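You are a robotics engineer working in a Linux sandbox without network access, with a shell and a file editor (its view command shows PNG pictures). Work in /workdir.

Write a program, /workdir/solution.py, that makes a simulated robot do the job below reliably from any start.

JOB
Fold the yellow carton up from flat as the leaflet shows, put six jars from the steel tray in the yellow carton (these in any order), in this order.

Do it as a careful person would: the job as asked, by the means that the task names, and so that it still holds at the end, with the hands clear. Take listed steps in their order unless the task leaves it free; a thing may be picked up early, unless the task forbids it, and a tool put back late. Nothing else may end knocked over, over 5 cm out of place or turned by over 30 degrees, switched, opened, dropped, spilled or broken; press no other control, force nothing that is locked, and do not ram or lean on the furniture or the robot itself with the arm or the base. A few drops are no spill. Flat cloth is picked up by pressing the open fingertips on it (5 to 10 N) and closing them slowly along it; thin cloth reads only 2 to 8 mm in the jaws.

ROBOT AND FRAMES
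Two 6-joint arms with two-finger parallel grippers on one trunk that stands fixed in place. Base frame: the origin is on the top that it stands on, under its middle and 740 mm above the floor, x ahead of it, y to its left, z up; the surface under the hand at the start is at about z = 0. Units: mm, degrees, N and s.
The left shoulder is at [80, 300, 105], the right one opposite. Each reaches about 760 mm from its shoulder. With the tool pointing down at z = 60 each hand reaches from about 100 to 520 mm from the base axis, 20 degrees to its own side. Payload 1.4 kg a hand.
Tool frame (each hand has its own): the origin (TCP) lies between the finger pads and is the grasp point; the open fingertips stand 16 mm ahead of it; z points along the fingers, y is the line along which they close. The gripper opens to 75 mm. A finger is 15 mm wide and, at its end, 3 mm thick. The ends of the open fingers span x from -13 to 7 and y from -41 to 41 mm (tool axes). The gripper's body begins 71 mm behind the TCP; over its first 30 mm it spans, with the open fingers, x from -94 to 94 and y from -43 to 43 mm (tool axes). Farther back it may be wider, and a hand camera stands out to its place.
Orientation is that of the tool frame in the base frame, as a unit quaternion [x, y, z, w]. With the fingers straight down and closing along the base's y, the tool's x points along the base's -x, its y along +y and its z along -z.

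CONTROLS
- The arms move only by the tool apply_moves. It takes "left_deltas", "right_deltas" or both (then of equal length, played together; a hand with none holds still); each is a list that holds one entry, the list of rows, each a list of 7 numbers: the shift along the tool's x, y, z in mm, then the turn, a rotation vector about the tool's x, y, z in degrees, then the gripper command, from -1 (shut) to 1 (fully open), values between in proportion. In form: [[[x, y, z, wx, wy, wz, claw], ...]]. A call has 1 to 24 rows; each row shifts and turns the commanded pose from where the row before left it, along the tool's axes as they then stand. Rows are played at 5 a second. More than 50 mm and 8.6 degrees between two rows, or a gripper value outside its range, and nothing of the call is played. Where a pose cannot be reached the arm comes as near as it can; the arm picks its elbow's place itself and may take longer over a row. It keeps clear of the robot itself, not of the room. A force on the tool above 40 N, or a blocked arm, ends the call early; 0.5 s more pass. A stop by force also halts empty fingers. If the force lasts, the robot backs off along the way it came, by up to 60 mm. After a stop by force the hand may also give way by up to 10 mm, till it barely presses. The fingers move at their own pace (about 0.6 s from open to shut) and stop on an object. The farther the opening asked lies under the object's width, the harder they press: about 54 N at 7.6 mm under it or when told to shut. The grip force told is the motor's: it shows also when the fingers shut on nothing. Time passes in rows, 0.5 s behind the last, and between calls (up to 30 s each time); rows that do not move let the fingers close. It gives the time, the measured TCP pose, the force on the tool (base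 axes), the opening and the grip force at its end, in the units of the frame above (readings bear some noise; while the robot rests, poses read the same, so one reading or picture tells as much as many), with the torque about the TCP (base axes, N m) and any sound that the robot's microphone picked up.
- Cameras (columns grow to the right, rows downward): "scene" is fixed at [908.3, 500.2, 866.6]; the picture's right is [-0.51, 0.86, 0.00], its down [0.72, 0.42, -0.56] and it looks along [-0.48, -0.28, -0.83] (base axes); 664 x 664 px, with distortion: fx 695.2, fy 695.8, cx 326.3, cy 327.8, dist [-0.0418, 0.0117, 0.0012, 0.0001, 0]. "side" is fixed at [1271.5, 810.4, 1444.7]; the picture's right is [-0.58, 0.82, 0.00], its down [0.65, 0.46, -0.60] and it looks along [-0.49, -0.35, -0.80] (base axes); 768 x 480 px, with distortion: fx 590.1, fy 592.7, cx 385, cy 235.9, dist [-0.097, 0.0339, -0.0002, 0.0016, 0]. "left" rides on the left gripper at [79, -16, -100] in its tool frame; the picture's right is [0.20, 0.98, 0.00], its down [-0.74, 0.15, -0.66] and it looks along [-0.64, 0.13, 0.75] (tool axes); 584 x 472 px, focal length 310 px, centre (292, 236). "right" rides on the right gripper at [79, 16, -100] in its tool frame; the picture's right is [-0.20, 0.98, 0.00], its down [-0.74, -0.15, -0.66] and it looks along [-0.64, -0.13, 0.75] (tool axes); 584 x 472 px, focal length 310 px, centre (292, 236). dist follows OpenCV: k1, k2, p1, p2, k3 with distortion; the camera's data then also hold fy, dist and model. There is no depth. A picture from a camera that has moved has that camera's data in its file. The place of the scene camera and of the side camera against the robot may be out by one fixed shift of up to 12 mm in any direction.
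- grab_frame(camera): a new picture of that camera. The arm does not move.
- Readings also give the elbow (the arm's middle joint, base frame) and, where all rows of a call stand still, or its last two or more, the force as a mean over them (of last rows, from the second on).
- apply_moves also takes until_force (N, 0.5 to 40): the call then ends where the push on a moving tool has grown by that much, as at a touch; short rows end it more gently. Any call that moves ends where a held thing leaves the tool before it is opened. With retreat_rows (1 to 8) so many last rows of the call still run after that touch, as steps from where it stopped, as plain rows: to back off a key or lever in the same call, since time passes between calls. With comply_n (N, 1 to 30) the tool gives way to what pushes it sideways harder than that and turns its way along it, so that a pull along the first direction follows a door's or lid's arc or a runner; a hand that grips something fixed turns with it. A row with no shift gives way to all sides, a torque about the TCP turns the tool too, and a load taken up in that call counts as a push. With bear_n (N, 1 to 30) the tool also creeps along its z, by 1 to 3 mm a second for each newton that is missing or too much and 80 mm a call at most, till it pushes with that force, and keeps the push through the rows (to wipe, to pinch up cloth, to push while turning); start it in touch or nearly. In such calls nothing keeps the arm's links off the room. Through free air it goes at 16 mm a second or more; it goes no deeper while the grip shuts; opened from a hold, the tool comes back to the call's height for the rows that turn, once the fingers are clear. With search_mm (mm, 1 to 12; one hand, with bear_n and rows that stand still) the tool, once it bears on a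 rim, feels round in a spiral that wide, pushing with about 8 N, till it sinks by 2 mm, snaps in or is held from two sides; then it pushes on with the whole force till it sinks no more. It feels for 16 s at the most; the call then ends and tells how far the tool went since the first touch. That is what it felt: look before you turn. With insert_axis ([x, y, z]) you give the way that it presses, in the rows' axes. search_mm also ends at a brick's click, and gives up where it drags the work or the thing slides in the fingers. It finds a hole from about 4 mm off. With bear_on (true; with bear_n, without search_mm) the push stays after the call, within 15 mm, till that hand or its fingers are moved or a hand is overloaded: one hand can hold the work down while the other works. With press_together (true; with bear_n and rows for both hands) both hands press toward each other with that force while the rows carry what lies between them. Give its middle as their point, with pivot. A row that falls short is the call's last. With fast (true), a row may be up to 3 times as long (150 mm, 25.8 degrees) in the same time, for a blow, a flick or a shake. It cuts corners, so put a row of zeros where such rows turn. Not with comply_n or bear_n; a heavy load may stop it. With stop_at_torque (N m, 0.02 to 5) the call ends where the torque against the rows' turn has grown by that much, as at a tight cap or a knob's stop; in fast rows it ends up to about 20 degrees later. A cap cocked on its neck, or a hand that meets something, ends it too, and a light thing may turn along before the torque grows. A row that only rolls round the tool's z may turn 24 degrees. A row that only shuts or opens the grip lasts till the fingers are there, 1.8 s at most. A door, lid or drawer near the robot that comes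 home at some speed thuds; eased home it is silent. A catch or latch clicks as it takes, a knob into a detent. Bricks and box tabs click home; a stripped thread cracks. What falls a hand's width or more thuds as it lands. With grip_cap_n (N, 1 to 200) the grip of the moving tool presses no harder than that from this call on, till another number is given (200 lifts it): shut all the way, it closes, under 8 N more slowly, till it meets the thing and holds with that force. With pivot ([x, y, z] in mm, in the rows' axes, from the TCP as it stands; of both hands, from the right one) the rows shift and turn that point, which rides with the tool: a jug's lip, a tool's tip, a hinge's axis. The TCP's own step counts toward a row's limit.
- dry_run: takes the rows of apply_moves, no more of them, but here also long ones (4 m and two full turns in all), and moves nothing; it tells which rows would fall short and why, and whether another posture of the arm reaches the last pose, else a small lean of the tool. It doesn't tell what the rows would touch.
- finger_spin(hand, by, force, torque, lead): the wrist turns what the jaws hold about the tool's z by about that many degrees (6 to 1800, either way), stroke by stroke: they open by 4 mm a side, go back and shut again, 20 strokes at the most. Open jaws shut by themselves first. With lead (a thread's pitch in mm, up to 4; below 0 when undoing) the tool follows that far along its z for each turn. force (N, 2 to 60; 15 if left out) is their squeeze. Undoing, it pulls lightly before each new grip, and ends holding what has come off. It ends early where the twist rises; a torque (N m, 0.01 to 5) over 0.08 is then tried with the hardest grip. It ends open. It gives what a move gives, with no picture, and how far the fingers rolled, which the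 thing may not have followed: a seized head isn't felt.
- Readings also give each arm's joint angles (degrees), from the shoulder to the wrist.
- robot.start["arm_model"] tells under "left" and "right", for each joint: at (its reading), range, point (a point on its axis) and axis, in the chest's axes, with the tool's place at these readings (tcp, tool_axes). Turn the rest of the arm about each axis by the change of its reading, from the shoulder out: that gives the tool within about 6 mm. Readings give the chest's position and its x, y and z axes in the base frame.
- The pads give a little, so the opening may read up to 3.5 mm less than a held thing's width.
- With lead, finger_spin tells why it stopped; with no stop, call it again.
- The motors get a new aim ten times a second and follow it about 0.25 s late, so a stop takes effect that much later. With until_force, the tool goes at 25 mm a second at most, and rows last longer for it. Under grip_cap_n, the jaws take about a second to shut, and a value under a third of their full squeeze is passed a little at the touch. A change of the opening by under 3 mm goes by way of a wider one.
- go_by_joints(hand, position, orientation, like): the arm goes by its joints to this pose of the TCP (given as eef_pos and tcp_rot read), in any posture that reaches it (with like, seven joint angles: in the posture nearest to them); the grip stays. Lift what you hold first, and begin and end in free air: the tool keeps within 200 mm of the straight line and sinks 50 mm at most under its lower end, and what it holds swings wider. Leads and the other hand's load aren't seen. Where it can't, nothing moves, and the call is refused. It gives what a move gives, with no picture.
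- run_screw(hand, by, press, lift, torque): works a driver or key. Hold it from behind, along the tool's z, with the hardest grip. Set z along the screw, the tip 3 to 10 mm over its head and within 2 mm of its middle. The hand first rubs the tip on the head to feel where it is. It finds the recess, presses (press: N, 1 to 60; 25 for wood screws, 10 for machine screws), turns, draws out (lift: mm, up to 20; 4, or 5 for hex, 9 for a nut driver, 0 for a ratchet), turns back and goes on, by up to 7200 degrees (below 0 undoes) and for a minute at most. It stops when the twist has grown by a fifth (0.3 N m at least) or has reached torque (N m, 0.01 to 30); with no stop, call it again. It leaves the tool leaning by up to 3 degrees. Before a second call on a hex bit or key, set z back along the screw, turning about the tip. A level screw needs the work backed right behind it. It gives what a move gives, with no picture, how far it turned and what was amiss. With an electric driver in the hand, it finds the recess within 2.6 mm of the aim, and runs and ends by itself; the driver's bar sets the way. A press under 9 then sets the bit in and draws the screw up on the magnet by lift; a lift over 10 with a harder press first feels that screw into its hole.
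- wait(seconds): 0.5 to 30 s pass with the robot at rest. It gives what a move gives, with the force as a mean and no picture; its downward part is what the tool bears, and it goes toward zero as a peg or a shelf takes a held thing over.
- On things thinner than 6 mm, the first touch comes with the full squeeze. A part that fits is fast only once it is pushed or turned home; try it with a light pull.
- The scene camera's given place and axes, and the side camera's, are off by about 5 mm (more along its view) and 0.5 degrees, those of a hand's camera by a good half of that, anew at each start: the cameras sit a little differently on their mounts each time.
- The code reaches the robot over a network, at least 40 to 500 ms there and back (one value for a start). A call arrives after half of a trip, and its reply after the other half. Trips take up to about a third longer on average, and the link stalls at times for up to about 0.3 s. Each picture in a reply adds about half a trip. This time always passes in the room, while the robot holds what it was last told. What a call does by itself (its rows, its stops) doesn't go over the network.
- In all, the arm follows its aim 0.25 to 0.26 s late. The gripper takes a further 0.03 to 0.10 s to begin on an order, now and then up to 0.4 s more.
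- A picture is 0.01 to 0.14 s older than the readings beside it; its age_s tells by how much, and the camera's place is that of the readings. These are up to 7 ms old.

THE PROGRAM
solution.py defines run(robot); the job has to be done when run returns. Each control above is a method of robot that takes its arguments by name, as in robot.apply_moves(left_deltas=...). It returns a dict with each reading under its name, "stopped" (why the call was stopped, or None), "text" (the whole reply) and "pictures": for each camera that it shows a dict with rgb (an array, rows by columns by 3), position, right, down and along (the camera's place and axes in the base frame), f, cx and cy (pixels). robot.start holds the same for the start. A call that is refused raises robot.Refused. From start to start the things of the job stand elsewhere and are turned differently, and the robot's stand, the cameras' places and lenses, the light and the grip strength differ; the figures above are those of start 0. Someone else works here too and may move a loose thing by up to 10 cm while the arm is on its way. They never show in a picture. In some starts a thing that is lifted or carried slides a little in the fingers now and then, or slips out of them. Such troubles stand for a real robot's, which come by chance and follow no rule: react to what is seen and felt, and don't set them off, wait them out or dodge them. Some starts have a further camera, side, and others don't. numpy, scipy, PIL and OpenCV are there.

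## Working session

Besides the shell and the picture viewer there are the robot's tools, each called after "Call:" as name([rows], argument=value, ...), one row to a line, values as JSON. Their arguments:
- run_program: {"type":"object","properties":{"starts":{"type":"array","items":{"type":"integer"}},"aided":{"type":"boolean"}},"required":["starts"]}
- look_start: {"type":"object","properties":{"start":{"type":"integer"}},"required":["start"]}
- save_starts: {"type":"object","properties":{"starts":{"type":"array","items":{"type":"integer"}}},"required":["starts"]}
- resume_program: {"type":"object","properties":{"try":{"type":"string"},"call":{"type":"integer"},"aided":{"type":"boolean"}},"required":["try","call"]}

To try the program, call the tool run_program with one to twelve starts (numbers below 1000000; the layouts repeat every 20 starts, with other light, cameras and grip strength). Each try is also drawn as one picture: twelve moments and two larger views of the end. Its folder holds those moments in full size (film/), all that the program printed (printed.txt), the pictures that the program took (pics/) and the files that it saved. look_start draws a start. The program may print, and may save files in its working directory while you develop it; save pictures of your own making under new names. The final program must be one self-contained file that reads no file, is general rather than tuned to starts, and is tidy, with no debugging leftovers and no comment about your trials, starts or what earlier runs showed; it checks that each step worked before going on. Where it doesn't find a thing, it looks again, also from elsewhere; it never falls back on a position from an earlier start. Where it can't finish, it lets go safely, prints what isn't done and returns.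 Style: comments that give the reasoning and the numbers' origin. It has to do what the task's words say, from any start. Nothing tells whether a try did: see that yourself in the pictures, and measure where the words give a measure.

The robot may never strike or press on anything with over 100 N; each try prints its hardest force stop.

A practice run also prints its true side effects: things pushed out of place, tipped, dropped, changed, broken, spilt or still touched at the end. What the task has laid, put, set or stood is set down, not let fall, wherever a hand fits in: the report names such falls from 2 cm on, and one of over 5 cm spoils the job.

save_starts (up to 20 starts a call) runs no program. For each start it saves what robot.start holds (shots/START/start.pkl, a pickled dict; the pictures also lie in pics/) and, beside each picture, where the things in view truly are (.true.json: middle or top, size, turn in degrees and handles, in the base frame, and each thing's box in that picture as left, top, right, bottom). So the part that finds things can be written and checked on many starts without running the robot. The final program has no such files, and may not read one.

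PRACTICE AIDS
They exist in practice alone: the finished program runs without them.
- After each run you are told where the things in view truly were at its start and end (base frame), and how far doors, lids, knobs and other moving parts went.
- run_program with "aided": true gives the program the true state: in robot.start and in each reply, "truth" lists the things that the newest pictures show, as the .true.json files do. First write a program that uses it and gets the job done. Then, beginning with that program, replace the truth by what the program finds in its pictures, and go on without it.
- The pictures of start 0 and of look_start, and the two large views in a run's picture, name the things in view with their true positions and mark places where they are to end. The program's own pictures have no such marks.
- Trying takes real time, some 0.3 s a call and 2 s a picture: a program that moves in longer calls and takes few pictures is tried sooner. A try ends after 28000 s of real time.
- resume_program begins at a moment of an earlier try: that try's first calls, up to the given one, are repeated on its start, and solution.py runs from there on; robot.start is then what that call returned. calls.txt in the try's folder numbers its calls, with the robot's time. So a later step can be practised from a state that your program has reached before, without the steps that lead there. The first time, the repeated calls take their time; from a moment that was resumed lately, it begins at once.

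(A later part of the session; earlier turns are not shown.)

```bash
cd /workdir && cat src/e_see.py
```

```text
# ---------------------------------------------------------------- pictures

# What the open fingers and the gripper hide in the hand camera's picture (pixels).
FINGERS = np.array([(207, 160), (10, 320), (45, 472), (490, 472), (545, 405), (480, 305), (390, 192), (366, 188),
                    (334, 290), (334, 358), (282, 358), (278, 382), (186, 378), (224, 195)])
JAR_RADIUS, JAR_TOP = 26.5, 104  # with its lid, standing on the tray


class View:
    """A picture, freed of the lens's distortion, and its camera. arm_q: the arm's joints as read then."""

    def __init__(self, picture, arm_q):
        self.q, self.on_hand = arm_q, "dist" not in picture
        self.given = np.array(picture["position"], float), np.column_stack([picture[k] for k in ("right", "down", "along")])
        self.place, self.axes = self.given
        self.focal = np.array([picture["f"], picture.get("fy", picture["f"])])
        self.centre = np.array([picture["cx"], picture["cy"]])
        rgb = np.ascontiguousarray(picture["rgb"])
        if not self.on_hand:
            matrix = np.vstack([np.column_stack([np.diag(self.focal), self.centre]), Z])
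            rgb = cv2.undistort(rgb, matrix, np.array(picture["dist"], float))
        self.rgb = cv2.GaussianBlur(rgb.astype(np.float32), (0, 0), 0.6)
        r, g, b = np.moveaxis(self.rgb, 2, 0)
        bright = self.rgb.max(2) + 15
        # Ratios of colours hardly change in shadow. The card reads about 0.7, the table and floor 0.1 at most.
        self.yellow = np.clip(((np.minimum(r, 1.2 * g) - b) / bright - 0.38) / 0.2, -1, 1)
        self.red = (r - np.maximum(g, b)) / bright
        self.hue = (g - b) / (abs(r - np.minimum(g, b)) + 10)  # near 0.1 on the lids, 0.4 on orange
        self.lid = np.clip(np.minimum((self.red - 0.22) / 0.12, (0.29 - self.hue) / 0.1), -1, 1)
        self.light = np.log(r + g + b + 30)
        self.hidden = np.zeros(r.shape, np.uint8)
        if self.on_hand:
            cv2.fillPoly(self.hidden, [FINGERS], 1)

    def mount(self, arm, error):
        """Puts the camera where it truly is. error: shift (mm) and turn (degrees) in its own axes."""
        place, axes = self.given
        self.place, self.axes = place + axes @ error[:3], axes @ from_rotvec(error[3:])
        if self.on_hand:
            (p, R), true = forward(self.q), arm.pose(self.q)
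            self.place, self.axes = true.p + true.R @ R.T @ (self.place - p), true.R @ R.T @ self.axes
        return self

    def pixels(self, points):
        local = (points - self.place) @ self.axes
        return local[..., :2] / np.maximum(local[..., 2:], 1) * self.focal + self.centre

    def rays(self, pixels):
        flat = (pixels - self.centre) / self.focal
        return flat @ self.axes[:, :2].T + self.axes[:, 2]

    def ground(self, pixels, z=0):
        rays = self.rays(pixels)
        return self.place + rays * (z - self.place[2]) / rays[..., 2:]

    def sample(self, image, pixels):
        """The image's values at rows of pixels; NaN where they are hidden or out of the picture."""
        pixels = np.clip(pixels, -9, 9999).astype(np.float32)
        values = cv2.remap(image, pixels, None, cv2.INTER_LINEAR, borderMode=cv2.BORDER_REPLICATE)
        values[cv2.remap(self.hidden, pixels, None, cv2.INTER_NEAREST, borderValue=1) > 0] = np.nan
        return values

    def from_above(self, image, xs, ys, z=0):
        """The image laid out on the plane at height z: a row for each x, a column for each y."""
        points = np.stack(np.broadcast_arrays(xs[:, None], ys, z), -1)
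        ahead = (points - self.place) @ self.axes[:, 2] > 20
        return np.where(ahead, self.sample(image, self.pixels(points)), np.nan)

    def drop_floor(self, edge):
        """The floor beyond the table's edge is red too. Against it, a lid is half as bright again and 0.1 warmer in hue."""
        beyond = self.ground(np.moveaxis(np.indices(self.lid.shape)[::-1], 0, -1))[..., 1] - edge
        floor = (beyond > 0) & (beyond < 150) & (self.lid > 0)
        if floor.sum() > 4000:
            brighter = self.rgb[..., 0] / np.median(self.rgb[floor, 0]) - 1.2
            warmer = self.hue - np.median(self.hue[floor]) - 0.05
            self.lid = np.where(beyond > -15, np.minimum(self.lid, np.maximum(-1, 5 * brighter + 16 * warmer)), self.lid)
        return self

    def hide_rod(self, a, b, radius):
        ends = np.round(self.pixels(np.array([a, b]))).astype(int).tolist()
        depth = min((a - self.place) @ self.axes[:, 2], (b - self.place) @ self.axes[:, 2])
        if depth > 60:
            cv2.line(self.hidden, *ends, 1, int(2 * radius * self.focal[0] / depth) + 1)

    def hide(self, arm, jars=(), leaflet=None):
        """Marks what the arm and the jars may cover, and the leaflet, whose drawings are yellow too."""
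        p, R, points, _ = chain(self.q + arm.zero)
        p, points = p + arm.shift, points + arm.shift
        self.hide_rod(BASE + 30 * Z, points[1], 52)
        if not self.on_hand:
            body = p + R @ [-44, 0, -85]
            for a, b, radius in zip(points[1:5], [*points[2:5], body], (48, 48, 58, 52)):
                self.hide_rod(a, b, radius)
            self.hide_rod(body, p + R @ [79, -16, -100], 22)
            for side in SIDES:
                self.hide_rod(p + R @ [-40, 45 * side, -70], p + R @ [-5, 38 * side, 8], 18)
            self.hide_rod(p + R @ [-40, -45, -70], p + R @ [-40, 45, -70], 36)
        for jar in jars:
            self.hide_rod(np.r_[jar, 20], np.r_[jar, JAR_TOP - 10], JAR_RADIUS + 7)
        if leaflet is not None and not self.on_hand:
            face = placed([[-215, 90, 10], [215, 90, 10], [215, -60, 270], [-215, -60, 270]], leaflet[None])[0]
            cv2.fillPoly(self.hidden, [np.round(self.pixels(face)).astype(np.int32)], 1)
        return self


def settle(residuals, x, prior, sigma, scale):
    """Least squares that gives little weight to residuals far over scale, with a prior on each number."""
    r, step = residuals(x), np.zeros(len(x))
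    J = np.column_stack([(residuals(x + 0.01 * way) - r) / 0.01 for way in np.eye(len(x))])
    for _ in range(6):
        weight = 0.15 / (scale ** 2 + (r + J @ step) ** 2)  # neighbouring points on an edge share their error
        step = -np.linalg.solve(J.T * weight @ J + np.diag(sigma ** -2.), J.T * weight @ r + (x - prior) / sigma ** 2)
    return x + step


def crossing(values, steps):
    """For each row, the step at which it best parts into positive before and negative after; else NaN."""
    k = np.minimum(np.cumsum(np.nan_to_num(values), 1).argmax(1), len(steps) - 2)
    before, after = values[np.arange(len(k)), k], values[np.arange(len(k)), k + 1]
    return np.where((before > 0) & (after < 0), steps[k] + (steps[1] - steps[0]) * before / (before - after + 1e-9), np.nan)


# ---------------------------------------------------------------- finding the carton

def faces(carton):
    """The panels' corners (padded to five) and normals in the base frame."""
    corners, normals = zip(*carton.panels().values())
    corners = np.array([np.vstack([c, c[:5 - len(c)]]) for c in corners])
    return carton.world(corners), np.array(normals) @ rot(Z, carton.place[2]).T


def first_hit(view, pixels, corners, normals):
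    """The depth at which each pixel's ray first meets the card; infinite where it passes by."""
    rays = view.rays(pixels)
    depth = np.einsum("pi,pi->p", corners[:, 0] - view.place, normals) / (rays @ normals.T + 1e-9)
    sides = np.cross(corners - view.place, np.roll(corners, -1, 1) - view.place)
    turns = np.einsum("ni,pki->npk", rays, sides)
    inside = (turns >= -1e-6).all(2) | (turns <= 1e-6).all(2)
    return np.where(inside & (depth > 0), depth, np.inf).min(1)


class Edges:
    """Points on the carton's visible edges, each matched to the place in a picture where that edge lies.
    Against the background that is where the yellow ends; card against card shows as a change of shade."""

    def __init__(self, view, carton, radius, shades=False):
        corners, normals = faces(carton)
        lengths = norm(np.roll(corners, -1, 1) - corners)
        spots = np.array([(p, k, (i + 0.5) / n) for (p, k), length in np.ndenumerate(lengths)
                          for n in [int(length / 11 + 0.3)] for i in range(n)])
        self.view, self.panel, self.corner, self.share = view, spots[:, 0].astype(int), spots[:, 1].astype(int), spots[:, 2:]
        self.face = np.zeros((len(spots), 1))
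        points = self.points(corners, normals)
        at = view.pixels(points)
        along = view.pixels(corners[self.panel, (self.corner + 1) % 5]) - at
        across = unit(along[:, ::-1] * [1, -1] + 1e-9)
        inward = view.pixels(corners.mean(1)[self.panel]) - at
        across *= -np.sign((across * inward).sum(1) + 1e-9)[:, None]
        depth = (points - view.place) @ view.axes[:, 2]
        seen = (depth > 40) & (first_hit(view, at, corners, normals) > depth - 5)
        free = [np.isinf(first_hit(view, at + far * across, corners, normals)) for far in (1.5, 3.5, radius)]
        outline = seen & np.all(free, 0)
        # Of the card's two faces, the one that stands farther out in the picture makes the outline.
        lean = ((view.pixels(points + normals[self.panel]) - at) * across).sum(1)
        self.face = (np.sign(lean) * outline * CARD / 2)[:, None]
        at = view.pixels(self.points(corners, normals))
        steps = np.linspace(-radius, radius, int(min(4 * radius, 60)) + 1)
        lines = at[:, None] + steps[:, None] * across[:, None]
        yellow = view.sample(view.yellow, lines)
        offset = crossing(yellow, steps)
        outline &= np.isfinite(yellow[:, len(steps) // 2])
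        self.good = outline & np.isfinite(offset)
        self.found, self.sought = self.good.sum(), outline.sum()
        self.weight = np.ones(len(at))
        if shades:
            slope = abs(np.gradient(view.sample(view.light, lines), steps, axis=1))
            k = np.nan_to_num(slope * np.exp(-(steps / radius) ** 2)).argmax(1)
            shaded = seen & ~np.any(free, 0) & (slope[np.arange(len(k)), k] > 0.08) & (yellow.min(1) > -0.5)
            offset[shaded], self.weight[shaded] = steps[k][shaded], 0.5
            self.good |= shaded
        self.across, self.target = across, at + np.nan_to_num(offset)[:, None] * across

    def points(self, corners, normals):
        a, b = corners[self.panel, self.corner], corners[self.panel, (self.corner + 1) % 5]
        return a + (b - a) * self.share + self.face * normals[self.panel]

    def residuals(self, corners, normals):
        off = self.view.pixels(self.points(corners, normals)) - self.target
        return ((off * self.across).sum(1) * self.weight)[self.good]


SHRINK = 3  # the coarse search works on a picture this many times smaller


def silhouette(view, carton, shrink=1):
    image = np.zeros(np.array(view.hidden.shape) // shrink, np.uint8)
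    for outline in (view.pixels(faces(carton)[0]) + 0.5) / shrink - 0.5:
        cv2.fillConvexPoly(image, np.round(outline * 16).astype(np.int32), 1, shift=4)
    return image


def coarse_place(view, carton, shift, turn):
    """The place within shift (mm) and turn (degrees) of the carton's at which it covers the most yellow."""
    evidence = view.yellow * (view.hidden == 0)
    evidence = cv2.resize(evidence, tuple(np.array(evidence.shape[::-1]) // SHRINK), interpolation=cv2.INTER_AREA)
    middle = view.pixels(carton.world([0, 0, 0]))
    pad = int(shift * view.focal[0] / norm(carton.world([0, 0, 0]) - view.place) / SHRINK) + 1
    evidence = np.pad(evidence, pad)
    best = []
    for yaw in carton.place[2] + np.arange(-turn, turn + 1, 6):
        image = silhouette(view, carton.moved([*carton.place[:2], yaw]), SHRINK)
        x, y, w, h = cv2.boundingRect(image)
        scores = cv2.matchTemplate(evidence[y:y + h + 2 * pad, x:x + w + 2 * pad],
                                   image[y:y + h, x:x + w].astype(np.float32), cv2.TM_CCORR)
        # Where the arm hides much, many places score alike; then the nearest is meant.
        scores -= 0.3 * np.hypot(*(np.indices(scores.shape) - pad)) + 0.1 * abs(yaw - carton.place[2])
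        _, score, _, at = cv2.minMaxLoc(scores)
        best.append((score, *view.ground(middle + (np.array(at) - pad) * SHRINK)[:2], yaw))
    return carton.moved(max(best)[1:])


def fit_carton(view, carton, loose=None, radii=(10, 5, 3)):
    """Refines the place, and the folds in loose (crease: how far off it may be), on the edges.
    Also gives the share of the outline that the picture confirms."""
    loose = loose or {}
    prior = x = np.r_[carton.place, [carton.folds[crease] for crease in loose]]
    sigma = np.array([30, 30, 10, *loose.values()], float)

    def model(x):
        return carton.moved(x[:3], zip(loose, x[3:]))

    for radius in radii:
        edges = Edges(view, model(x), radius, shades=bool(loose) and radius < 6)
        x = settle(lambda x: edges.residuals(*faces(model(x))), x, prior, sigma, radius / 5)
    edges = Edges(view, model(x), 2.5)
    return model(x), edges.found / max(edges.sought, 40)


def likeliest(view, carton, options, shift):
    """Of the carton as expected and these other folds, the one that covers the most yellow; the expected folds
    win a near tie. A great flap that stands otherwise misleads about the place, so that is sought again within shift."""
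    evidence = view.yellow * (view.hidden == 0)
    area = (view.focal[0] / norm(carton.world([0, 0, 0]) - view.place)) ** 2  # pixels to a square mm
    carton = fit_carton(view, carton, radii=(6, 3))[0]
    scored = []
    for folds in [{}] + options:
        other = carton.moved(folds=folds)
        if shift:
            other = fit_carton(view, coarse_place(view, other, shift, 6), radii=(6, 3))[0]
        change = max([abs(deg - carton.folds[crease]) for crease, deg in folds.items()], default=0)
        scored.append((evidence[silhouette(view, other) > 0].sum() / area - 4 * change, other))
    return max(scored, key=lambda entry: entry[0])[1]


def calibrate(arm, views, touches, blank):
    """The flat blank, seen from several postures and touched, is the calibration target: it gives the
    joints' zero errors, both cameras' errors, and the blank's own place. Priors are the task's figures."""
    prior = x = np.r_[np.zeros(21), blank.place]
    sigma = np.array([0.5, 2, 2, 4, 4, 4, 2, 2, 6, 3, 3, 3, 0.4, 0.4, 0.4, 12, 12, 12, 0.7, 0.7, 0.7, 50, 50, 20])

    def apply(x):
        arm.zero, arm.shift = x[:6], x[6:9]
        for view in views:
            view.mount(arm, x[9:15] if view.on_hand else x[15:21])
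        return blank.moved(x[21:])

    def residuals(x):
        model = faces(apply(x))
        # The touch counts as much as a whole edge. The lowest corner of the shut tips is what touched.
        heights = [way.p[2] + (SHUT_TIPS @ way.R[2]).min() - CARD for way in map(arm.pose, touches)]
        return np.concatenate([e.residuals(*model) for e in edges] + [np.repeat(heights, 20) * 0.5])

    for radius in (60, 40, 20, 10, 5, 3, 3):
        carton = apply(x)
        edges = [Edges(view, carton, radius if view.on_hand else max(3, radius / 5)) for view in views]
        x = settle(residuals, x, prior, sigma, radius / 6)
    carton = apply(x)
    edges = [Edges(view, carton, 8 if view.on_hand else 3) for view in views]
    return carton, x[9:15], x[15:21], min(e.found / max(e.sought, 1) for e in edges)


SHUT_TIPS = np.array([[x, y, TIP] for x in (-9, 3) for y in (-3, 3)], float)


# ---------------------------------------------------------------- finding the table's edge, the leaflet and the jars

def straight_edge(rises, xs, ys, slopes, length):
    """The stretch of that length along which the pictures change most: its two ends.
    rises: for each picture, from above, the change toward greater y."""
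    rises = np.array(rises)
    rise = (np.nansum(rises, 0) / np.maximum(np.isfinite(rises).sum(0), 1)).astype(np.float32)
    step, best = ys[1] - ys[0], []
    count = int(length / (xs[1] - xs[0]))
    for slope in slopes:
        columns = np.arange(len(ys)) + slope * (xs[:, None] - xs.mean()) / step
        sheared = ndimage.map_coordinates(rise, np.broadcast_arrays(np.arange(len(xs))[:, None], columns), order=1)
        summed = np.cumsum(sheared, 0)
        scores = (summed[count:] - summed[:-count]) / count
        i, k = np.unravel_index(scores.argmax(), scores.shape)
        best.append((scores[i, k], [[x, ys[k] + slope * (x - xs.mean())] for x in xs[[i, i + count]]]))
    return np.array(max(best)[1])


def find_table_edge(views):
    """The y at which the grey top ends and the red floor shows. Only from above the top is that the edge itself."""
    xs, ys = np.arange(100, 700, 6.), np.arange(280, 520, 1.)
    rises = [np.clip(view.from_above(view.red, xs, ys + 2.5) - view.from_above(view.red, xs, ys - 2.5), -0.3, 0.3)
             for view in views if view.on_hand]
    return straight_edge(rises, xs, ys, np.arange(-0.06, 0.061, 0.005), 580)[:, 1].mean()


def find_leaflet(views):
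    """The place of the leaflet (420 x 193 mm), from its foot, where the table's grey gives way to paler card."""
    xs, ys = np.arange(0, 800, 6.), np.arange(-130, 110, 2.)
    rises = []
    for view in views:
        light = np.where((view.yellow > 0) | (view.lid > 0), np.nan, view.light)
        rises.append(np.clip(view.from_above(light, xs, ys - 4) - view.from_above(light, xs, ys + 4), -0.15, 0.15))
    a, b = straight_edge(rises, xs, ys, np.arange(-0.4, 0.41, 0.01), 420)
    yaw = angle(*(b - a)[::-1])
    return np.r_[(a + b) / 2 - 96 * (rot(Z, yaw) @ Y)[:2], yaw]


LID_HEIGHT = 14


def fit_lid(view, middle, top):
    """Refines a lid's middle on its outline: far off that is the top's rim, near by the lower rim.
    Also gives the share of the outline that the picture confirms."""
    out = rot(Z, np.arange(0, 360, 10)) @ X
    for radius in (9, 5, 3):
        far = out[:, :2] @ (middle - view.place[:2]) > -JAR_RADIUS
        heights = np.where(far, top, top - LID_HEIGHT)[:, None] * Z
        steps = np.linspace(-radius, radius, 25)
        lines = np.r_[middle, 0] + heights[:, None] + (JAR_RADIUS + steps[:, None]) * out[:, None]
        offset = crossing(view.sample(view.lid, view.pixels(lines)), steps)
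        good = np.isfinite(offset)
        middle = middle + settle(lambda x: out[good, :2] @ x - offset[good], np.zeros(2), 0, np.full(2, 20.), radius / 4)
    return middle, np.mean(abs(np.nan_to_num(offset, nan=9)) < 2.2)


def find_lids(view, top, low=(120, -150), high=(920, 380)):
    """The middles of the red lids whose tops are at that height, between the corners low and high."""
    xs, ys = (np.arange(a - 40, b + 40, 3.) for a, b in zip(low, high))
    red = np.nan_to_num(view.from_above(view.lid, xs, ys, top - LID_HEIGHT / 2)).astype(np.float32)
    far = np.hypot(*np.mgrid[-14:15, -14:15]) * 3
    disc, ring = (cv2.filter2D(red, -1, mask / mask.sum()) for mask in (far < 22, (far > 33) & (far < 42)))
    score = np.where(disc > 0.3, disc - 0.6 * ring, 0)
    lids = []
    while score.max() > 0.7:
        i, k = np.unravel_index(score.argmax(), score.shape)
        middle, share = fit_lid(view, np.array([xs[i], ys[k]]), top)
        if share > 0.4 and all(norm(middle - other) > 40 for other in lids):
            lids.append(middle)
        score[np.hypot(xs[:, None] - xs[i], ys - ys[k]) < 30] = 0
    return np.reshape(lids, (-1, 2))


TRAY, RIM = np.array([140., 95]), 14  # half its length and width; its rim's height
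TRAY_CORNERS = np.array([[1, 1, 0], [-1, 1, 0], [-1, -1, 0], [1, -1, 0]]) * np.r_[TRAY, 0]
TRAY_JARS = np.array([[u, v, 0] for u in (-87, 0, 87) for v in (-43.5, 43.5)])  # how the jars are set out on it


def find_tray(view, middle, yaws, shift, jars):
    """The place, within shift (mm) of middle, at which the tray's rim lies on the most edges."""
    cell = 2.5
    xs, ys = (np.arange(-shift - 175, shift + 176, cell) + at for at in middle)
    slopes = np.nan_to_num(np.gradient(view.from_above(view.light, xs, ys, 3))).astype(np.float32)
    best = []
    for yaw in yaws:
        corners = (TRAY_CORNERS @ rot(Z, -yaw))[:, :2]
        score = 0
        for k in (0, 1):  # each pair of sides counts only the edges that run along it
            across = unit(corners[k + 1] - corners[k + 2])
            edges = np.minimum(abs(np.tensordot(across, slopes, 1)) / 0.12, 1).astype(np.float32)
            mask = np.zeros((141, 141), np.float32)
            for a, b in (corners[k:k + 2], -corners[k:k + 2]):
                cv2.line(mask, *np.round(np.array([a, b])[:, ::-1] / cell + 70).astype(int).tolist(), 1, 2)
            score = score + cv2.matchTemplate(edges, mask, cv2.TM_CCORR) / mask.sum()
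        _, top, _, (k, i) = cv2.minMaxLoc(score)
        best.append((top, xs[i + 70], ys[k + 70], yaw))
    place = np.array(max(best)[1:])
    # The bright rim is hard to pin down; jars that stand where they were set out tell the place better.
    offsets = (jars[:, None] - placed(TRAY_JARS, place[None])[..., :2]).reshape(-1, 2)
    if (norm(offsets) < 25).sum() > 3:
        place[:2] += np.median(offsets[norm(offsets) < 25], 0)
    return place
```

```bash
cd /workdir && cat src/f_eyes.py src/h_jars.py src/i_main.py
```

```text
# ---------------------------------------------------------------- what is known of the scene

# Postures (joint angles) from which the hand camera sees the blank, the table's edge and the leaflet.
# They differ widely in every joint, so that each joint's zero error shows.
SURVEY = np.array([[-18, 17, 100, 82, 41, 48], [-27, 5, 96, 79, 48, 103], [-25, -5, 80, 80, 50, 90],
                   [-12, -36, 124, 82, 53, 79], [10, -40, 110, 84, 90, 0], [40, 1, 106, 82, 105, -9]], float)
ASIDE = np.array([[-60, -36, 124, 82, 90, 0], [10, -40, 110, 84, 90, 0]], float)  # out of the scene camera's way
END = ("outer", "top", "inner")
# What an end may look like: flat, lifted, sprung back from a roll, half rolled, tucked in.
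END_STATES = [(0, 0, 0), (25, 0, 0), (50, 0, 0), (70, 0, 0), (0, 35, 0), (25, 25, 0), (45, 12, 12), (46, 30, 8),
              (40, 15, 40), (48, 50, 10), (50, 52, 30), (52, 42, 62), (75, 70, 50), (90, 80, 100)]


def fold_options(creases):
    """The other ways in which these creases may have been left."""
    if creases[0][0] == "outer":
        return [dict(zip(creases, state)) for state in END_STATES]
    return [{creases[0]: deg} for deg in range(-50 if creases[0][0] == "ear" else 0, 111, 10)]


def end_creases(side):
    return [(name, side) for name in END]


class Eyes:
    """Keeps track of the carton, the jars, the tray, the leaflet and the table's edge."""

    def __init__(self, arm):
        self.arm = arm
        self.errors = {"left": np.zeros(6), "scene": np.zeros(6)}
        self.jars, self.leaflet, self.edge = np.zeros((0, 2)), None, np.inf

    def snap(self, camera="scene"):
        picture = self.arm.robot.grab_frame(camera=camera)["pictures"][camera]
        return View(picture, self.arm.q).mount(self.arm, self.errors[camera]).drop_floor(self.edge)

    def masked(self, view):
        return view.hide(self.arm, self.jars, self.leaflet)

    def go(self, joints):
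        way = self.arm.pose(joints).but(gap=75)
        self.arm.play(self.arm.route(way, 130) + [way])

    def find_blank(self, view):
        self.jars = find_lids(view, JAR_TOP)
        blank = coarse_place(self.masked(view), Carton(320, 200, 0), 160, 84)
        return fit_carton(view, coarse_place(view, blank, 40, 6))[0]

    def touch(self, blank):
        """The joints' readings with the shut fingertips resting on the blank."""
        arm = self.arm
        down = at_tip(blank.world([0, 0, CARD]), tool(-Z, Y), 0)
        down = arm.eased(down)
        up = arm.eased(down.but(35 * Z))
        arm.play(arm.route(up, 40) + arm.line(up, down.but(force=-8 * Z), 12) + [down.but(force=-8 * Z)])
        for deeper in (8, 16):
            if arm.now.p[2] < arm.aim.p[2] + 7:  # nothing holds the hand back yet
                arm.play([down.but(-deeper * Z, force=-8 * Z)] * 2)
        joints = arm.q
        arm.play([up])
        return joints

    def survey(self):
        """Finds everything, and the errors of the arm and the cameras."""
        arm = self.arm
        for needed in (0.72, 0.72, 0.6, 0.5):  # less of the outline is confirmed if somebody moves the blank meanwhile
            views = [self.snap()]
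            touches = [self.touch(self.find_blank(views[0]))]
            for k, joints in enumerate(SURVEY):
                self.go(joints)
                views.append(self.masked(self.snap("left")))
                if k in (3, 5):
                    views.append(self.snap())
                    blank = self.find_blank(views[-1])
            self.carton, self.errors["left"], self.errors["scene"], share = calibrate(arm, views, touches, blank)
            if share > needed:
                break
            arm.zero, arm.shift, self.errors = np.zeros(6), np.zeros(3), dict.fromkeys(self.errors, np.zeros(6))
        else:
            raise Trouble("the flat carton was not found")
        self.edge, self.leaflet = find_table_edge(views), find_leaflet(views)
        self.look(self.carton)
        if not len(self.jars):
            raise Trouble("the jars were not found")
        self.tray = find_tray(self.view, np.median(self.jars, 0), np.arange(0, 180, 3), 100, self.jars)

    def table(self, tray=True, but=None):
        """The things to keep clear of, without the jar that stands at `but`."""
        blocks = [POLE, Block(self.leaflet, (220, 96), lean=0.5, height=270)] + [Block(self.tray, TRAY, 0, RIM)] * tray
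        return Table(self.edge, blocks + [Block([*jar, 0], rounding=JAR_RADIUS, height=JAR_TOP) for jar in self.jars
                                          if but is None or norm(jar - but) > 20])

    def match(self, guess, creases=()):
        """The carton in a new picture, and the share of its outline that the picture confirms."""
        view = self.view = self.snap()
        self.jars = find_lids(view, JAR_TOP)
        carton = coarse_place(self.masked(view), guess, 130, 36)
        if creases:
            carton = likeliest(view, carton, fold_options(creases), 45 * (len(creases) > 1))
        loose = {crease: 4 for crease, deg in carton.folds.items() if abs(deg) > 5}
        return fit_carton(view, carton, {**loose, **dict.fromkeys(creases, 10)})

    def look(self, guess, creases=()):
        """Finds the carton again after a step that should have left it as guessed, but may have left these
        creases otherwise. Where the picture does not bear that out, the arm steps aside for another."""
        seen = [self.match(guess, creases)]
        for joints in ASIDE:
            if seen[-1][1] < 0.75:
                self.go(joints)
                seen.append(self.match(guess, creases))
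        self.carton, share = max(seen, key=lambda result: result[1])
        if share < 0.5:
            raise Trouble("the carton is not to be made out")

    def confirm(self):
        """Checks, with the hand about to take hold, that the carton still lies where it was seen."""
        carton, share = self.match(self.carton)
        if share > 0.6 and apart(carton.place, self.carton.place, 130) > 9:
            self.carton = carton
            raise Trouble("the carton has been moved")


# ---------------------------------------------------------------- the jars

GRIP_HEIGHT = 84  # over a jar's foot: on its lid and neck, so that it hangs upright
SLOTS = np.array([[u, v, 0] for u in (-78, 0, 78) for v in (-42, 42)], float)  # even room to walls and neighbours
EASY_REACH = 635  # further from the arm's axis, the hand lies so flat that its camera meets the carton's wall
JAR_HULL = np.array([[JAR_RADIUS * cos(a), JAR_RADIUS * sin(a), z - GRIP_HEIGHT] for a in range(0, 360, 45) for z in (0, 50)])
TRAY_RIM = np.vstack([np.linspace(a, b, 8) for a, b in zip(TRAY_CORNERS, np.roll(TRAY_CORNERS, 1, 0))])


def radius(points):
    return norm(points[..., :2] - BASE[:2])


def bearing(point):
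    return angle(point[1] - BASE[1], point[0] - BASE[0])


def jar_way(spot, foot, heading, tilt, gap=0):
    """The grip on an upright jar whose foot is that high; the fingers lean out by tilt, toward heading."""
    out = rot(Z, heading) @ X
    return Way([*spot[:2], foot + GRIP_HEIGHT], tool(out * sin(tilt) - Z * cos(tilt), np.cross(Z, out)), gap)


def tray_stance(tips, sign):
    """Poses that put the shut tips there, leaning out no more than the reach asks, the camera to one side."""
    out = unit((tips - BASE) * [1, 1, 0])
    tilt = np.clip((radius(tips) - 430) * 0.225, 8, 62)[..., None]
    z, y = out * sin(tilt) - Z * cos(tilt), sign * (out * cos(tilt) + Z * sin(tilt))
    return tips - TIP * z, np.stack([np.cross(y, z), y, z], -1)


class Packer(Work):
    """Puts the jars in the finished carton."""

    def pack(self):
        self.until(lambda: self.loading_rating(self.carton.place[None])[0][0] < 500,
                   lambda: self.carry(self.loading_rating), 4, "the carton is not set down where it can be filled")
        self.take_stock(tray=True)
        home = self.eyes.tray
        try:
            self.until(lambda: len(self.packed()) == 6, self.next_jar, 16, "not all six jars are in the carton")
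        finally:
            self.until(lambda: apart(self.eyes.tray, home, 80) < 28, lambda: self.return_tray(home), 6,
                       "the tray is not back in its place")

    def loading_rating(self, places):
        """Wholly on the table, clear of the arm's foot, and short of where the tray will be drawn to."""
        reaches = radius(self.eyes.jars) if len(self.eyes.jars) else np.array([EASY_REACH])
        limit = max(385, reaches.min() - max(0, reaches.max() - EASY_REACH) - 100)
        corners = placed(self.carton.panels()["floor",][0], places)
        faults = [2 * (corners[..., 1].max(1) - self.eyes.edge + 8), radius(corners).max(1) - limit,
                  225 - radius(placed(SLOTS, places)).min(1), 0.5 * (40 - self.table().room(self.carton.rim(), places))]
        return (np.maximum(faults, 0) ** 2).sum(0), np.zeros(len(places), int)

    def inside(self, place, half):
        """Which of the jars stand within that rectangle."""
        return Block(place, half).distance(np.c_[self.eyes.jars, np.zeros(len(self.eyes.jars))]) < -10

    def packed(self):
        return self.eyes.jars[self.inside(self.carton.place, (HALF_U, HALF_V))]

    def waiting(self):
        return self.eyes.jars[~self.inside(self.carton.place, (HALF_U, HALF_V))]

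    def take_stock(self, tray=False):
        """Finds the carton and all the jars, and the tray if asked; the arm steps aside while a jar is missing."""
        eyes = self.eyes
        eyes.look(self.carton)
        for joints in ASIDE:
            if len(eyes.jars) < 6:
                eyes.go(joints)
                eyes.look(self.carton)
        if tray:
            eyes.tray = find_tray(eyes.view, eyes.tray[:2], eyes.tray[2] + np.arange(-36, 37, 2), 110, self.waiting())

    def next_jar(self):
        waiting = self.waiting()
        if not len(waiting):
            self.take_stock()
            raise Trouble("a jar is not to be seen")
        on_tray = self.eyes.jars[self.inside(self.eyes.tray, TRAY)]
        if len(on_tray) and radius(on_tray).max() > EASY_REACH + 15:
            self.draw_tray(on_tray)
        else:
            self.move_jar(waiting[radius(waiting).argmin()])

    # ------------------------------------------------------------ the tray, whose far jars are out of reach

    def slide_tray(self, price):
        """One straight push of a fingertip on the tray's rim, from inside or from outside."""
        arm, eyes = self.arm, self.eyes
        fixed = Table(eyes.edge, eyes.table(False).blocks[:2] + self.carton.walls() + [TURRET])
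        jars = Table(eyes.edge, eyes.table(False).blocks[2:] + [POLE])
        rim = [(np.array([u, side * TRAY[1], 4]), side * Y) for side in SIDES for u in (-115, -65, -43, -20, 0, 20, 43, 65, 115)]
        rim += [(np.array([side * TRAY[0], v, 4]), side * X) for side in SIDES for v in (-70, -22, 0, 22, 70)]
        spots = [(spot - 6 * out, out) for spot, out in rim] + [(spot - 2 * out, -out) for spot, out in rim]  # it slopes

        def stances(track, tips):
            """The side for the camera that lets the hand go farthest; and its room at each tip."""
            options, back = [], rot(Z, eyes.tray[2] - track[:, 2])  # the jars ride along with the tray
            for sign in SIDES:
                p, R = tray_stance(tips, sign)
                riding = np.einsum("nij,nj->ni", back, p - track * [1, 1, 0]) + eyes.tray * [1, 1, 0]
                options.append((sign, np.min([3 * ease(arm, p, R)[1], fixed.hand_room(p, R), fixed.clearance(tips) - 8,
                                              jars.hand_room(riding, back @ R, np.vstack([BALLS, FLANKS]))], 0)))
            return max(options, key=lambda option: (np.append(option[1] < 7, True).argmax(), option[1].min()))

        def blocked(track, tips, inward):
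            if radius(tips[0]) > 715:
                return np.ones(len(track), bool)
            rims = placed(TRAY_RIM, track)
            room = np.minimum(fixed.clearance(rims).min(1), eyes.edge + 30 - rims[..., 1].max(1))
            return (room < min(15, room[0] - 3)) | (stances(track, run_up(tips, inward))[1] < 7)

        track, tips, inward = plan_shove(eyes.tray, spots, 90, blocked, price)
        sign = stances(track, run_up(tips, inward))[0]

        def check():
            seen = find_tray(eyes.masked(eyes.snap()), eyes.tray[:2], eyes.tray[2] + np.arange(-24, 25, 3), 110, self.waiting())
            if apart(seen, eyes.tray, 80) > 25:
                self.take_stock(tray=True)
                raise Trouble("the tray has been moved")

        # Inside, the tip bears on the tray's floor, so that it cannot ride up over the rim.
        down = 5 if inward[:2] @ (tips[0, :2] - eyes.tray[:2]) > 0 else 0
        drag = 1.5 + 0.6 * len(self.waiting())
        self.shove(tips[0], inward, tips[-1], lambda tip: Way(*tray_stance(tip, sign), 0), down, drag, check)
        eyes.tray = track[-1]
        self.take_stock(tray=True)

    def draw_tray(self, jars):
        tray = self.eyes.tray
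        own = np.c_[jars - tray[:2], np.zeros(len(jars))] @ rot(Z, tray[2])
        self.slide_tray(lambda track: 10 * np.maximum(0, radius(placed(own, track)).max(1) - EASY_REACH + 10) +
                        3 * abs(wrap(track[:, 2] - tray[2])))

    def return_tray(self, home):
        self.take_stock(tray=True)
        if apart(self.eyes.tray, home, 80) >= 28:
            self.slide_tray(lambda track: 10 * apart(track, home, 80))

    # ------------------------------------------------------------ one jar

    def room(self, table, ways, loaded=False):
        """The least room (mm, or 3 for each degree to a joint's limit) along these waypoints."""
        p, R = np.array([way.p for way in ways]), np.array([way.R for way in ways])
        half = max(ways[0].gap, 53) / 2 + 4
        fingers = np.array([(x, side * half, z, 4) for side in SIDES for x, z in ((4, 12), (-6, 12), (4, -20), (-30, -20))])
        room = min(3 * ease(self.arm, p, R)[1].min(), table.hand_room(p, R, np.vstack([BALLS, fingers])).min())
        return min(room, table.clearance(p[:, None] + JAR_HULL).min()) if loaded else room

    def passage(self, table, tilt, jar, heading, slot, final):
        """The way from just over the jar's place to over its slot, as low as the things between allow; and its room."""
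        options = []
        lifted = jar - 14 * unit(jar - BASE[:2])
        for foot in (76, 124):
            for climb in (0.25, 0.45, 0.7):
                ways = [jar_way(lifted + (slot - lifted) * share, 32 + (foot - 32) * min(1, share / climb),
                                heading + (final - heading) * share, tilt) for share in np.linspace(0, 1, 13)]
                options.append((min(15, self.room(table, ways, True)), ways))
        return max(options, key=lambda option: option[0])

    def plan_jar(self, jar):
        """The grip for a jar, the way to a free slot, and the pose that sets it down there."""
        table = self.eyes.table(but=jar).plus(self.carton.walls() + [TURRET])
        foot = JAR_TOP - 100 if Block(self.eyes.tray, TRAY).distance(np.r_[jar, 0]) < 0 else 0
        slots = [slot[:2] for slot in self.carton.world(SLOTS) if np.all(norm(self.packed() - slot[:2]) > 58)]
        best = 0, None
        for tilt in range(15, 61, 5):
            grips = [(jar_way(jar, foot, bearing(jar) + turn, tilt, 75), bearing(jar) + turn) for turn in (0, -15, 15, -30, 30)]
            rooms = [min(12, self.room(table, [grip.but(back=back) for back in (0, 35, 70)] + [grip.but(15 * Z)])) for grip, _ in grips]
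            (grip, heading), grip_room = grips[np.argmax(rooms)], max(rooms)
            # Near slots are filled first, with the near jars, which allow the most upright hand.
            for slot in sorted(slots, key=radius) * bool(grip_room > best[0]):
                sets = [(jar_way(slot, CARD, bearing(slot) + turn, tilt, 66), bearing(slot) + turn)
                        for turn in (0, -10, 10, -20, 20, -35, 35, -50, 50)]
                rooms = [min(10, self.room(table, [way, way.but(40 * Z), way.but(20 * Z, back=50)])) for way, _ in sets]
                down, final = sets[np.argmax(rooms)]
                if max(rooms) > best[0]:
                    room, ways = self.passage(table, tilt, jar, heading, slot, final)
                    if min(room, grip_room, max(rooms)) > best[0]:
                        best = min(room, grip_room, max(rooms)), (grip, ways, down)
                if best[0] >= 8:
                    return best[1]
        if best[1] is None:
            raise Trouble("a jar is out of reach")
        return best[1]

    def move_jar(self, jar):
        arm, eyes = self.arm, self.eyes
        grip, passage, down = self.plan_jar(jar)
        above = arm.eased(grip.but(20 * Z, back=70))
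        arm.play(arm.route(above, 130))
        lids = find_lids(eyes.snap(), JAR_TOP, jar - 20, jar + 20)
        if not np.any(norm(lids - jar) < 6):
            self.take_stock(tray=True)
            raise Trouble("a jar has been moved")
        near = grip.but(back=35)
        arm.play(arm.glide(above, near))
        sag = np.clip(arm.aim.p - arm.now.p, -12, 12)  # the soft arm rests off its aim
        arm.play(arm.line(near, grip.but(sag), 12) + [grip.but(sag)] + [grip.but(sag, gap=0)] * 3)
        if 44 < arm.gap < 60 and arm.play([grip.but(sag + 14 * Z, gap=0)] + [way.but(sag * Z) for way in passage]) and arm.gap > 44:
            sag = np.clip(arm.aim.p - arm.now.p, -12, 12)
            seated = down.but(sag, gap=0)
            arm.play(arm.line(passage[-1].but(sag), seated.but(12 * Z), 20) + [seated.but(4 * Z), seated.but(force=-4 * Z)])
            here = arm.now.but(gap=66)
            arm.play([here] * 3 + arm.glide(here, arm.eased(here.but(25 * Z, back=55)), 15), insist=True)
        else:
            arm.withdraw()
        self.take_stock()


def run(robot):
    arm = Arm(robot)
    eyes = Eyes(arm)
    stage = "The carton is not folded and the jars are not in it"
    try:
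        eyes.survey()
        Folder(arm, eyes).fold()
        stage = "The carton is folded, but the job is not finished"
        Packer(arm, eyes).pack()
    except (Trouble, robot.Refused) as trouble:
        print(f"{stage}: {trouble}.")
        arm.withdraw()
```

```bash
cd /workdir && sed -n 1,290p src/g_fold.py
```

```text
# ---------------------------------------------------------------- moves on the card
# All in the carton's frame. A style is (place along the crease, sign, pitch), as in Hinge.grip.
# A crease gives like a spring up to its greatest bend so far and keeps about 0.6 of what goes beyond 17 degrees.

RUN_UP = 12  # a pushing fingertip is set down this far short of the edge
SLOPE = 38  # the fingers' slope when they take a flat flap; the wrist allows little less
WALL_DEPTH, WALL_BEND = 24, 146  # bent further, the hand meets the floor
EAR_BEND = 160
END_LENGTH = OUTER + TOP + INNER
END_DEPTH, END_BEND = 68, 97  # the pinch spans the two upper creases, so that only the lowest gives; more wedges the walls apart
INNER_DEPTH, ROLL = 23, 152  # rolled further, the gripper's body meets the long walls
INNER_GRIP = INNER - INNER_DEPTH
WALL_STYLES = list(itertools.product((-90, -45, 0, 45, 90), SIDES, range(-30, 31, 10)))
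LIFT_STYLES = list(itertools.product((0,), SIDES, (0,)))  # pitched, the gripper's body meets the edge of so deep a pinch
END_STYLES = list(itertools.product((0,), SIDES, range(-30, 31, 10)))
EAR_STYLES = list(itertools.product(SIDES, (-15, 0, 15)))


def run_up(tips, inward):
    return np.vstack([tips[0] - RUN_UP * inward, tips[1:]])


def flap_lie(carton, crease):
    """How far a flap's free edge is from its crease, the slope of that line, and the flap's slope at the edge."""
    if crease[0] == "wall":
        return WALL, max(0, carton.folds[crease]), max(0, carton.folds[crease])
    slopes = np.maximum(0, np.cumsum([carton.folds[crease] for crease in end_creases(crease[1])]))
    out, up = [OUTER, TOP, INNER] @ cos(slopes), [OUTER, TOP, INNER] @ sin(slopes)
    return np.hypot(out, up), angle(up, out), slopes[-1]


def catch_slope(lie):
    return max(SLOPE, lie[1] + 8, lie[2])


def catch_ways(hinge, length, depth, lie, place, sign, pitch):
    """Takes a flap that overhangs the table: in from outside with one finger beneath it, then up and shut
    together, so that its edge stays where it first lay on that finger. A long flap leaves the open jaws
    little play, so they come in on a slant that keeps the upper finger off it till the last."""
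    (chord, start, _), slope = lie, catch_slope(lie)
    out, up = hinge.flap(slope)
    held = hinge.grip(slope, length - depth, place, sign, pitch)

    def lifted(deg, spare=0):
        edge = hinge.point + place * hinge.along + np.interp(deg, (start, slope), (chord, length)) * hinge.flap(deg)[0]
        gap = min(75, CARD + depth * sin(slope - deg) / cos(slope - deg) + spare)
        return at_tip(edge - depth * out - up * CARD / 2, held.R, gap, -sign)

    beyond, above = hinge.flap(start)
    under = lifted(start, 26).but(-9 * above)
    outside = under.but(beyond * (depth * cos(slope - start) + 12) + above * 0.3 * (depth - WALL_DEPTH))
    rising = [lifted(deg) for deg in np.linspace(start, slope - 8, 4)]
    return [outside, under, rising[0]] + rising + [held] * 2


def bend_ways(flap, start, end, radius, place, sign, pitch, step=8):
    """Swings a pinched panel. flap(deg) gives its crease and that crease's fold when the panel slopes by deg."""
    return [hinge.grip(fold, radius, place, sign, pitch).but(2 * Z) for hinge, fold in map(flap, span(start, end, step))]


def plain(hinge):
    return lambda deg: (hinge, deg)


def ear_job(hinge, start, end, step):
    """Swings an ear, pinched from above 55 mm from its crease and about 20 mm deep."""
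    def job(sign, pitch):
        ways = []
        for deg in np.r_[start, span(start, end, step)]:
            out, up = hinge.flap(deg)
            R = tool(out * sin(pitch) - hinge.along * cos(pitch), sign * up)
            ways.append(at_tip(hinge.point + 55 * out + 26 * hinge.along, R, 0))
        return ways
    return job


def end_hinge(hinge, outer, top):
    """The inner wall's crease, for these folds of the two creases below it."""
    return hinge.next(outer, OUTER).next(top, TOP)


def end_flap(carton, side):
    """How an end bends when its inner wall is turned. The loose carton takes up no sideways force,
    so all three creases carry the same moment, and each gives like a spring up to its former
    greatest bend. Beyond that it is the top crease that is to yield."""
    hinge = carton.hinge(("outer", side))
    rest = np.array([carton.folds[crease] for crease in end_creases(side)])
    worked = np.clip(np.maximum(rest, 0) / 0.6 + 13, rest + 1, np.maximum(92, rest + 1))
    folds = np.array([2 * rest - worked, worked, worked + [0, 100, 0]])

    def flap(deg):
        outer, top = (np.interp(deg, folds.sum(1), folds[:, k]) for k in (0, 1))
        return end_hinge(hinge, outer, top), deg - outer - top
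    return flap


def rolled_way(carton, side, sign, pitch):
    """The pinch on the inner wall at the end of the roll, with the outer wall upright."""
    return end_hinge(carton.hinge(("outer", side)), 91, ROLL - 104).grip(13, INNER_GRIP, 0, sign, pitch)


def roll_ways(carton, side, sign, pitch):
    """The waypoints that take an end's inner wall, and those that roll it over the carton."""
    hinge, flap = carton.hinge(("outer", side)), end_flap(carton, side)
    rest = min(ROLL, sum(carton.folds[crease] for crease in end_creases(side)))
    start = max(68, rest)  # the wrist may not reach a flatter pose, so the closing fingers lift the flap to this
    out, up = hinge.flap(start)

    def lifted(deg, spare=0):
        inner, fold = flap(deg)
        gap = CARD + INNER_DEPTH * sin(start - deg) / cos(start - deg)
        tip = inner.point + INNER * inner.flap(fold)[0] - INNER_DEPTH * out + up * (gap - CARD) / 2
        return at_tip(tip, hinge.grip(start, 0, 0, sign, pitch).R, gap, 0).but(gap=gap + spare)

    taken = [lifted(rest, 30)] * 2 + [lifted(rest, 10)] + [lifted(deg) for deg in np.linspace(rest, start, 3)]
    ways = [inner.grip(fold, INNER_GRIP, 0, sign, pitch) for inner, fold in map(flap, span(start, ROLL, 4.5))]
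    last = rolled_way(carton, side, sign, pitch)
    ways += [last.but(p - last.p) for p in np.linspace(ways[-1].p, last.p, int(norm(ways[-1].p - last.p) / 4) + 1)[1:]]
    # The two upper creases are about equally strong, but the tabs only reach their slots if the upper bend lies in
    # the top one. A push downward loads that one the more. It may begin once the pinch is inside the outer wall's
    # foot; a pull inward, against the table's friction, keeps that wall upright under it.
    rolled = []
    for way in ways:
        inside = (hinge.point - way.p - TIP * way.R[:, 2]) @ hinge.out
        down, inward, drag = (np.interp(inside, at, (0, most)) for at, most in (((-4, 14), 9), ((-21, 5), 3), ((-4, 30), 6)))
        rolled.append(way.but(-drag * hinge.out, force=-down * Z - inward * hinge.out))
    return taken + [lifted(start, -CARD)] * 2, rolled


def press_way(hinge, sign, pitch, roll, lean, gap, finger, down, inward, slide):
    """One fingertip (1: the one toward the carton's middle) bears on the inner wall, which is turned
    by roll against the upright outer wall. The fingers slope by lean."""
    top = np.clip(roll - 12, 0, 92)
    inner = end_hinge(hinge, 90, top)
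    out, up = inner.flap(roll - top)
    R = hinge.grip(lean, 0, 0, sign, pitch).R
    tip = inner.point + (INNER_GRIP + slide) * out - up * CARD / 2
    return at_tip(tip, R, gap, finger * sign, -down * Z - inward * hinge.out)


# The hand cannot follow the inner wall down into the carton, so it goes on by pressing. The upper finger
# presses the wall level, while the other opens wide enough to pass its edge. The fingers meet on it and the inner one takes over; the other opens out past the
# outer wall. The inner finger then sweeps the wall down and in, till the fingers stand astride both walls;
# it slides near to the wall's edge, or the tabs would jam on the floor.
# Rows: steps to it, share of the pitch, then the arguments of press_way from roll on.
PRESS = np.array([
    (0, 1, 62, ROLL, 3, -1, 7, 1, 0), (4, 1, 66, 146, 22, -1, 7, 1, 0), (8, 0.6, 78, 118, 46, -1, 7, 1, 0),
    (4, 0.3, 92, 106, 46, -1, 6.5, 0.5, 0), (7, 0.3, 94, 78, 46, -1, 6, 0.5, 0), (5, 0.3, 92, 78, 0, -1, 5.5, 0.5, 0),
    (5, 0.3, 90, 116, 0, 1, 4.5, 0.5, 3), (7, 0.3, 90, 116, 60, 1, 4.5, 0.5, 3), (3, 0.3, 104, 94, 60, 1, 5, 0.5, 3),
    (4, 0.3, 128, 92, 42, 1, 6, 0, 2), (3, 0.3, 145, 94, 35, 1, 7, 0, 9), (3, 0.3, 152, 96, 32, 1, 5, 0, 17),
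    (4, 0.3, 180, 88, 8, 1, 0, 0, 17)])


def press_ways(carton, side, sign, pitch):
    rows = np.vstack([np.linspace(a[1:], b[1:], int(b[0]) + 1)[1:] for a, b in zip(PRESS, PRESS[1:])])
    ways = [press_way(carton.hinge(("outer", side)), sign, pitch * share, *key) for share, *key in rows]
    for way, gap in zip(ways[1:], rows[:, 3]):
        way.gap = gap  # the fingers answer a row sooner than the arm
    return ways


def seat_way(carton, side, sign, pitch):
    """Fingers astride an end's two walls, their tips some 15 mm over the floor."""
    return press_way(carton.hinge(("outer", side)), sign, pitch * PRESS[-1, 1], 180, 90, 8, 1, 0, 0, 15).but(gap=0)


# ---------------------------------------------------------------- handling the carton

def strain(joints):
    """A cost for working near the joints' limits."""
    return np.where(joints < 1, np.inf, np.maximum(0, 9 - joints) ** 2 * 8)


class Work:
    """What the steps share. A rating gives, for places of the carton, a cost and the best style for a step."""

    def __init__(self, arm, eyes):
        self.arm, self.eyes = arm, eyes

    @property
    def carton(self):
        return self.eyes.carton

    def table(self):
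        """For planning the carton's way, the tray and the jars on it count as one block."""
        table, tray = self.eyes.table(False), Block(self.eyes.tray, TRAY, 0, JAR_TOP)
        return Table(table.edge, [tray] + [b for b in table.blocks if tray.distance(np.r_[b.place[:2], 0]) > -20])

    def play(self, ways, **options):
        return self.arm.play(self.carton.ways(ways), **options)

    def holds(self):
        return 0.9 < self.arm.gap < 12  # pinched card reads about 2 mm, empty jaws 0

    def until(self, done, step, tries, failure):
        """Repeats a step till it is seen to have worked."""
        for _ in range(tries):
            if done():
                return
            try:
                step()
            except Trouble as trouble:
                failure = f"{failure.split(' (')[0]} ({trouble})"
                self.arm.withdraw()
                self.eyes.look(self.carton)
        if not done():
            raise Trouble(failure)

    def approach(self, way, back=45):
        """Over the walls to a spot behind the waypoint, a last look, then straight in."""
        arm = self.arm
        way, = self.carton.ways([way])
        behind = way.but(back=back)
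        above = arm.eased(behind.but(max(0, 62 - lowest(behind)) * Z))
        behind = arm.eased(behind)
        arm.play(arm.route(above, max(75, self.carton.rim()[:, 2].max() + 20)))
        self.eyes.confirm()
        return arm.glide(above, behind) * bool(above.p[2] > behind.p[2] + 5) + arm.glide(behind, way, 18) * bool(back)

    def let_go(self, gap=30, back=45):
        arm = self.arm
        here = arm.aim.but(gap=gap)
        arm.play([here, here] + arm.glide(here, arm.eased(here.but(back=back))), insist=True)

    def shove(self, start, inward, end, pose, down, drag, check):
        """Sets the shut fingertips down short of start and pushes on to end. pose(tip) gives the waypoint."""
        arm, heading = self.arm, unit(end - start)
        before = pose(start - RUN_UP * inward)
        above = arm.eased(before.but(40 * Z))
        arm.play(arm.route(above, 130))
        check()
        press = drag * heading - down * Z
        tips = np.linspace(start, end, int(norm(end - start) / 10) + 2) - 3 * inward
        ways = [pose(tip).but(force=press) for tip in tips]
        arm.play(arm.glide(above, before, 12) + [before.but(force=-down * Z)] + arm.line(before, ways[0], 6) + ways[1:])
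        short = np.clip((ways[-1].p - arm.now.p) @ heading, 0, 25)  # friction holds the soft arm back
        if short > 4:
            arm.play(arm.line(ways[-1], pose(tips[-1] + short * heading).but(force=press), 6))
        here = arm.now.but(gap=0)
        arm.play([here.but(-3 * heading), here.but(8 * Z - 6 * heading), arm.eased(here.but(45 * Z - 6 * heading))])

    def push(self, rate):
        """One straight push on the flat blank's edge, toward a place that rates well."""
        arm, carton, table = self.arm, self.carton, self.table()
        goals = PLACES.reshape(-1, 3)
        goals = goals[abs(wrap(goals[:, 2] - carton.place[2])) < 75]
        costs = rate(goals)[0] + 4 * abs(wrap(goals[:, 2] - carton.place[2]))  # great turns are hard to foresee
        goals, costs = goals[np.isfinite(costs)], costs[np.isfinite(costs)]
        if not len(goals):
            raise Trouble("there is no room to bring a wall to the table's edge")
        edge, rim = HALF_V + WALL, carton.rim()
        spots = [([u, -v * edge, 0], v * Y) for v in SIDES for u in (-110, -70, -35, 0, 35, 70, 110)]
        spots += [([u * 180, -v * (edge - 6), 0], v * Y) for u in SIDES for v in SIDES]
        spots += [([u * (HALF_U + END_LENGTH), v, 0], -u * X) for u in SIDES for v in (-75, 0, 75)]

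        def stances(tips, inward):
            """Of the ways in which the hand can stand, the one that goes farthest; and its room at each tip."""
            options = []
            for lean, roll in itertools.product((0.3, 0.55), (90, -90, 0, 180)):
                R = tool(-Z - lean * inward, rot(Z, roll) @ inward)
                p, axes = tips - TIP * R[:, 2], np.tile(R, (len(tips), 1, 1))
                options.append((R, np.minimum(3 * ease(arm, p, axes)[1], table.hand_room(p, axes))))
                if options[-1][1].min() > 12:
                    break
            return max(options, key=lambda option: (np.append(option[1] < 6, True).argmax(), option[1].min()))

        def blocked(track, tips, inward):
            room = table.room(rim, track)
            tips = run_up(tips, inward)
            return ((room < min(4, room[0] - 3)) | (stances(tips, inward)[1] < 6) | (table.clearance(tips) < 6) |
                    (tips[:, 1] > table.edge - 15) | (track[:, 1] > max(table.edge - 50, track[0, 1])))

        track, tips, inward = plan_shove(
            carton.place, spots, 135, blocked, lambda track: (costs + 8 * apart(track[:, None], goals, 170)).min(1))
        R = stances(run_up(tips, inward), inward)[0]
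        # The tip bears lightly on the table, so that it cannot ride up on the card.
        self.shove(tips[0], inward, tips[-1], lambda tip: at_tip(tip, R, 0), 2, 2.5, self.eyes.confirm)
        self.eyes.look(carton.moved(track[-1]))

    def carry(self, rate):
        """Slides the carton, held by a standing wall, along the first leg of the way to a place that rates well."""
        arm, carton = self.arm, self.carton
        for spots in ((0,), (-85, 85)):  # at a wall's middle if it can be
            grips = [carton.hinge(("wall", side)).grip(carton.folds["wall", side], WALL - 26, spot, sign, 0)
                     for side in SIDES if carton.folds["wall", side] > 50 for sign in SIDES for spot in spots]
            legs = plan_carry(arm, self.table(), carton, grips, lambda places: rate(places)[0])
            if legs:
                break
        else:
            raise Trouble("there is no room to turn the carton")
```

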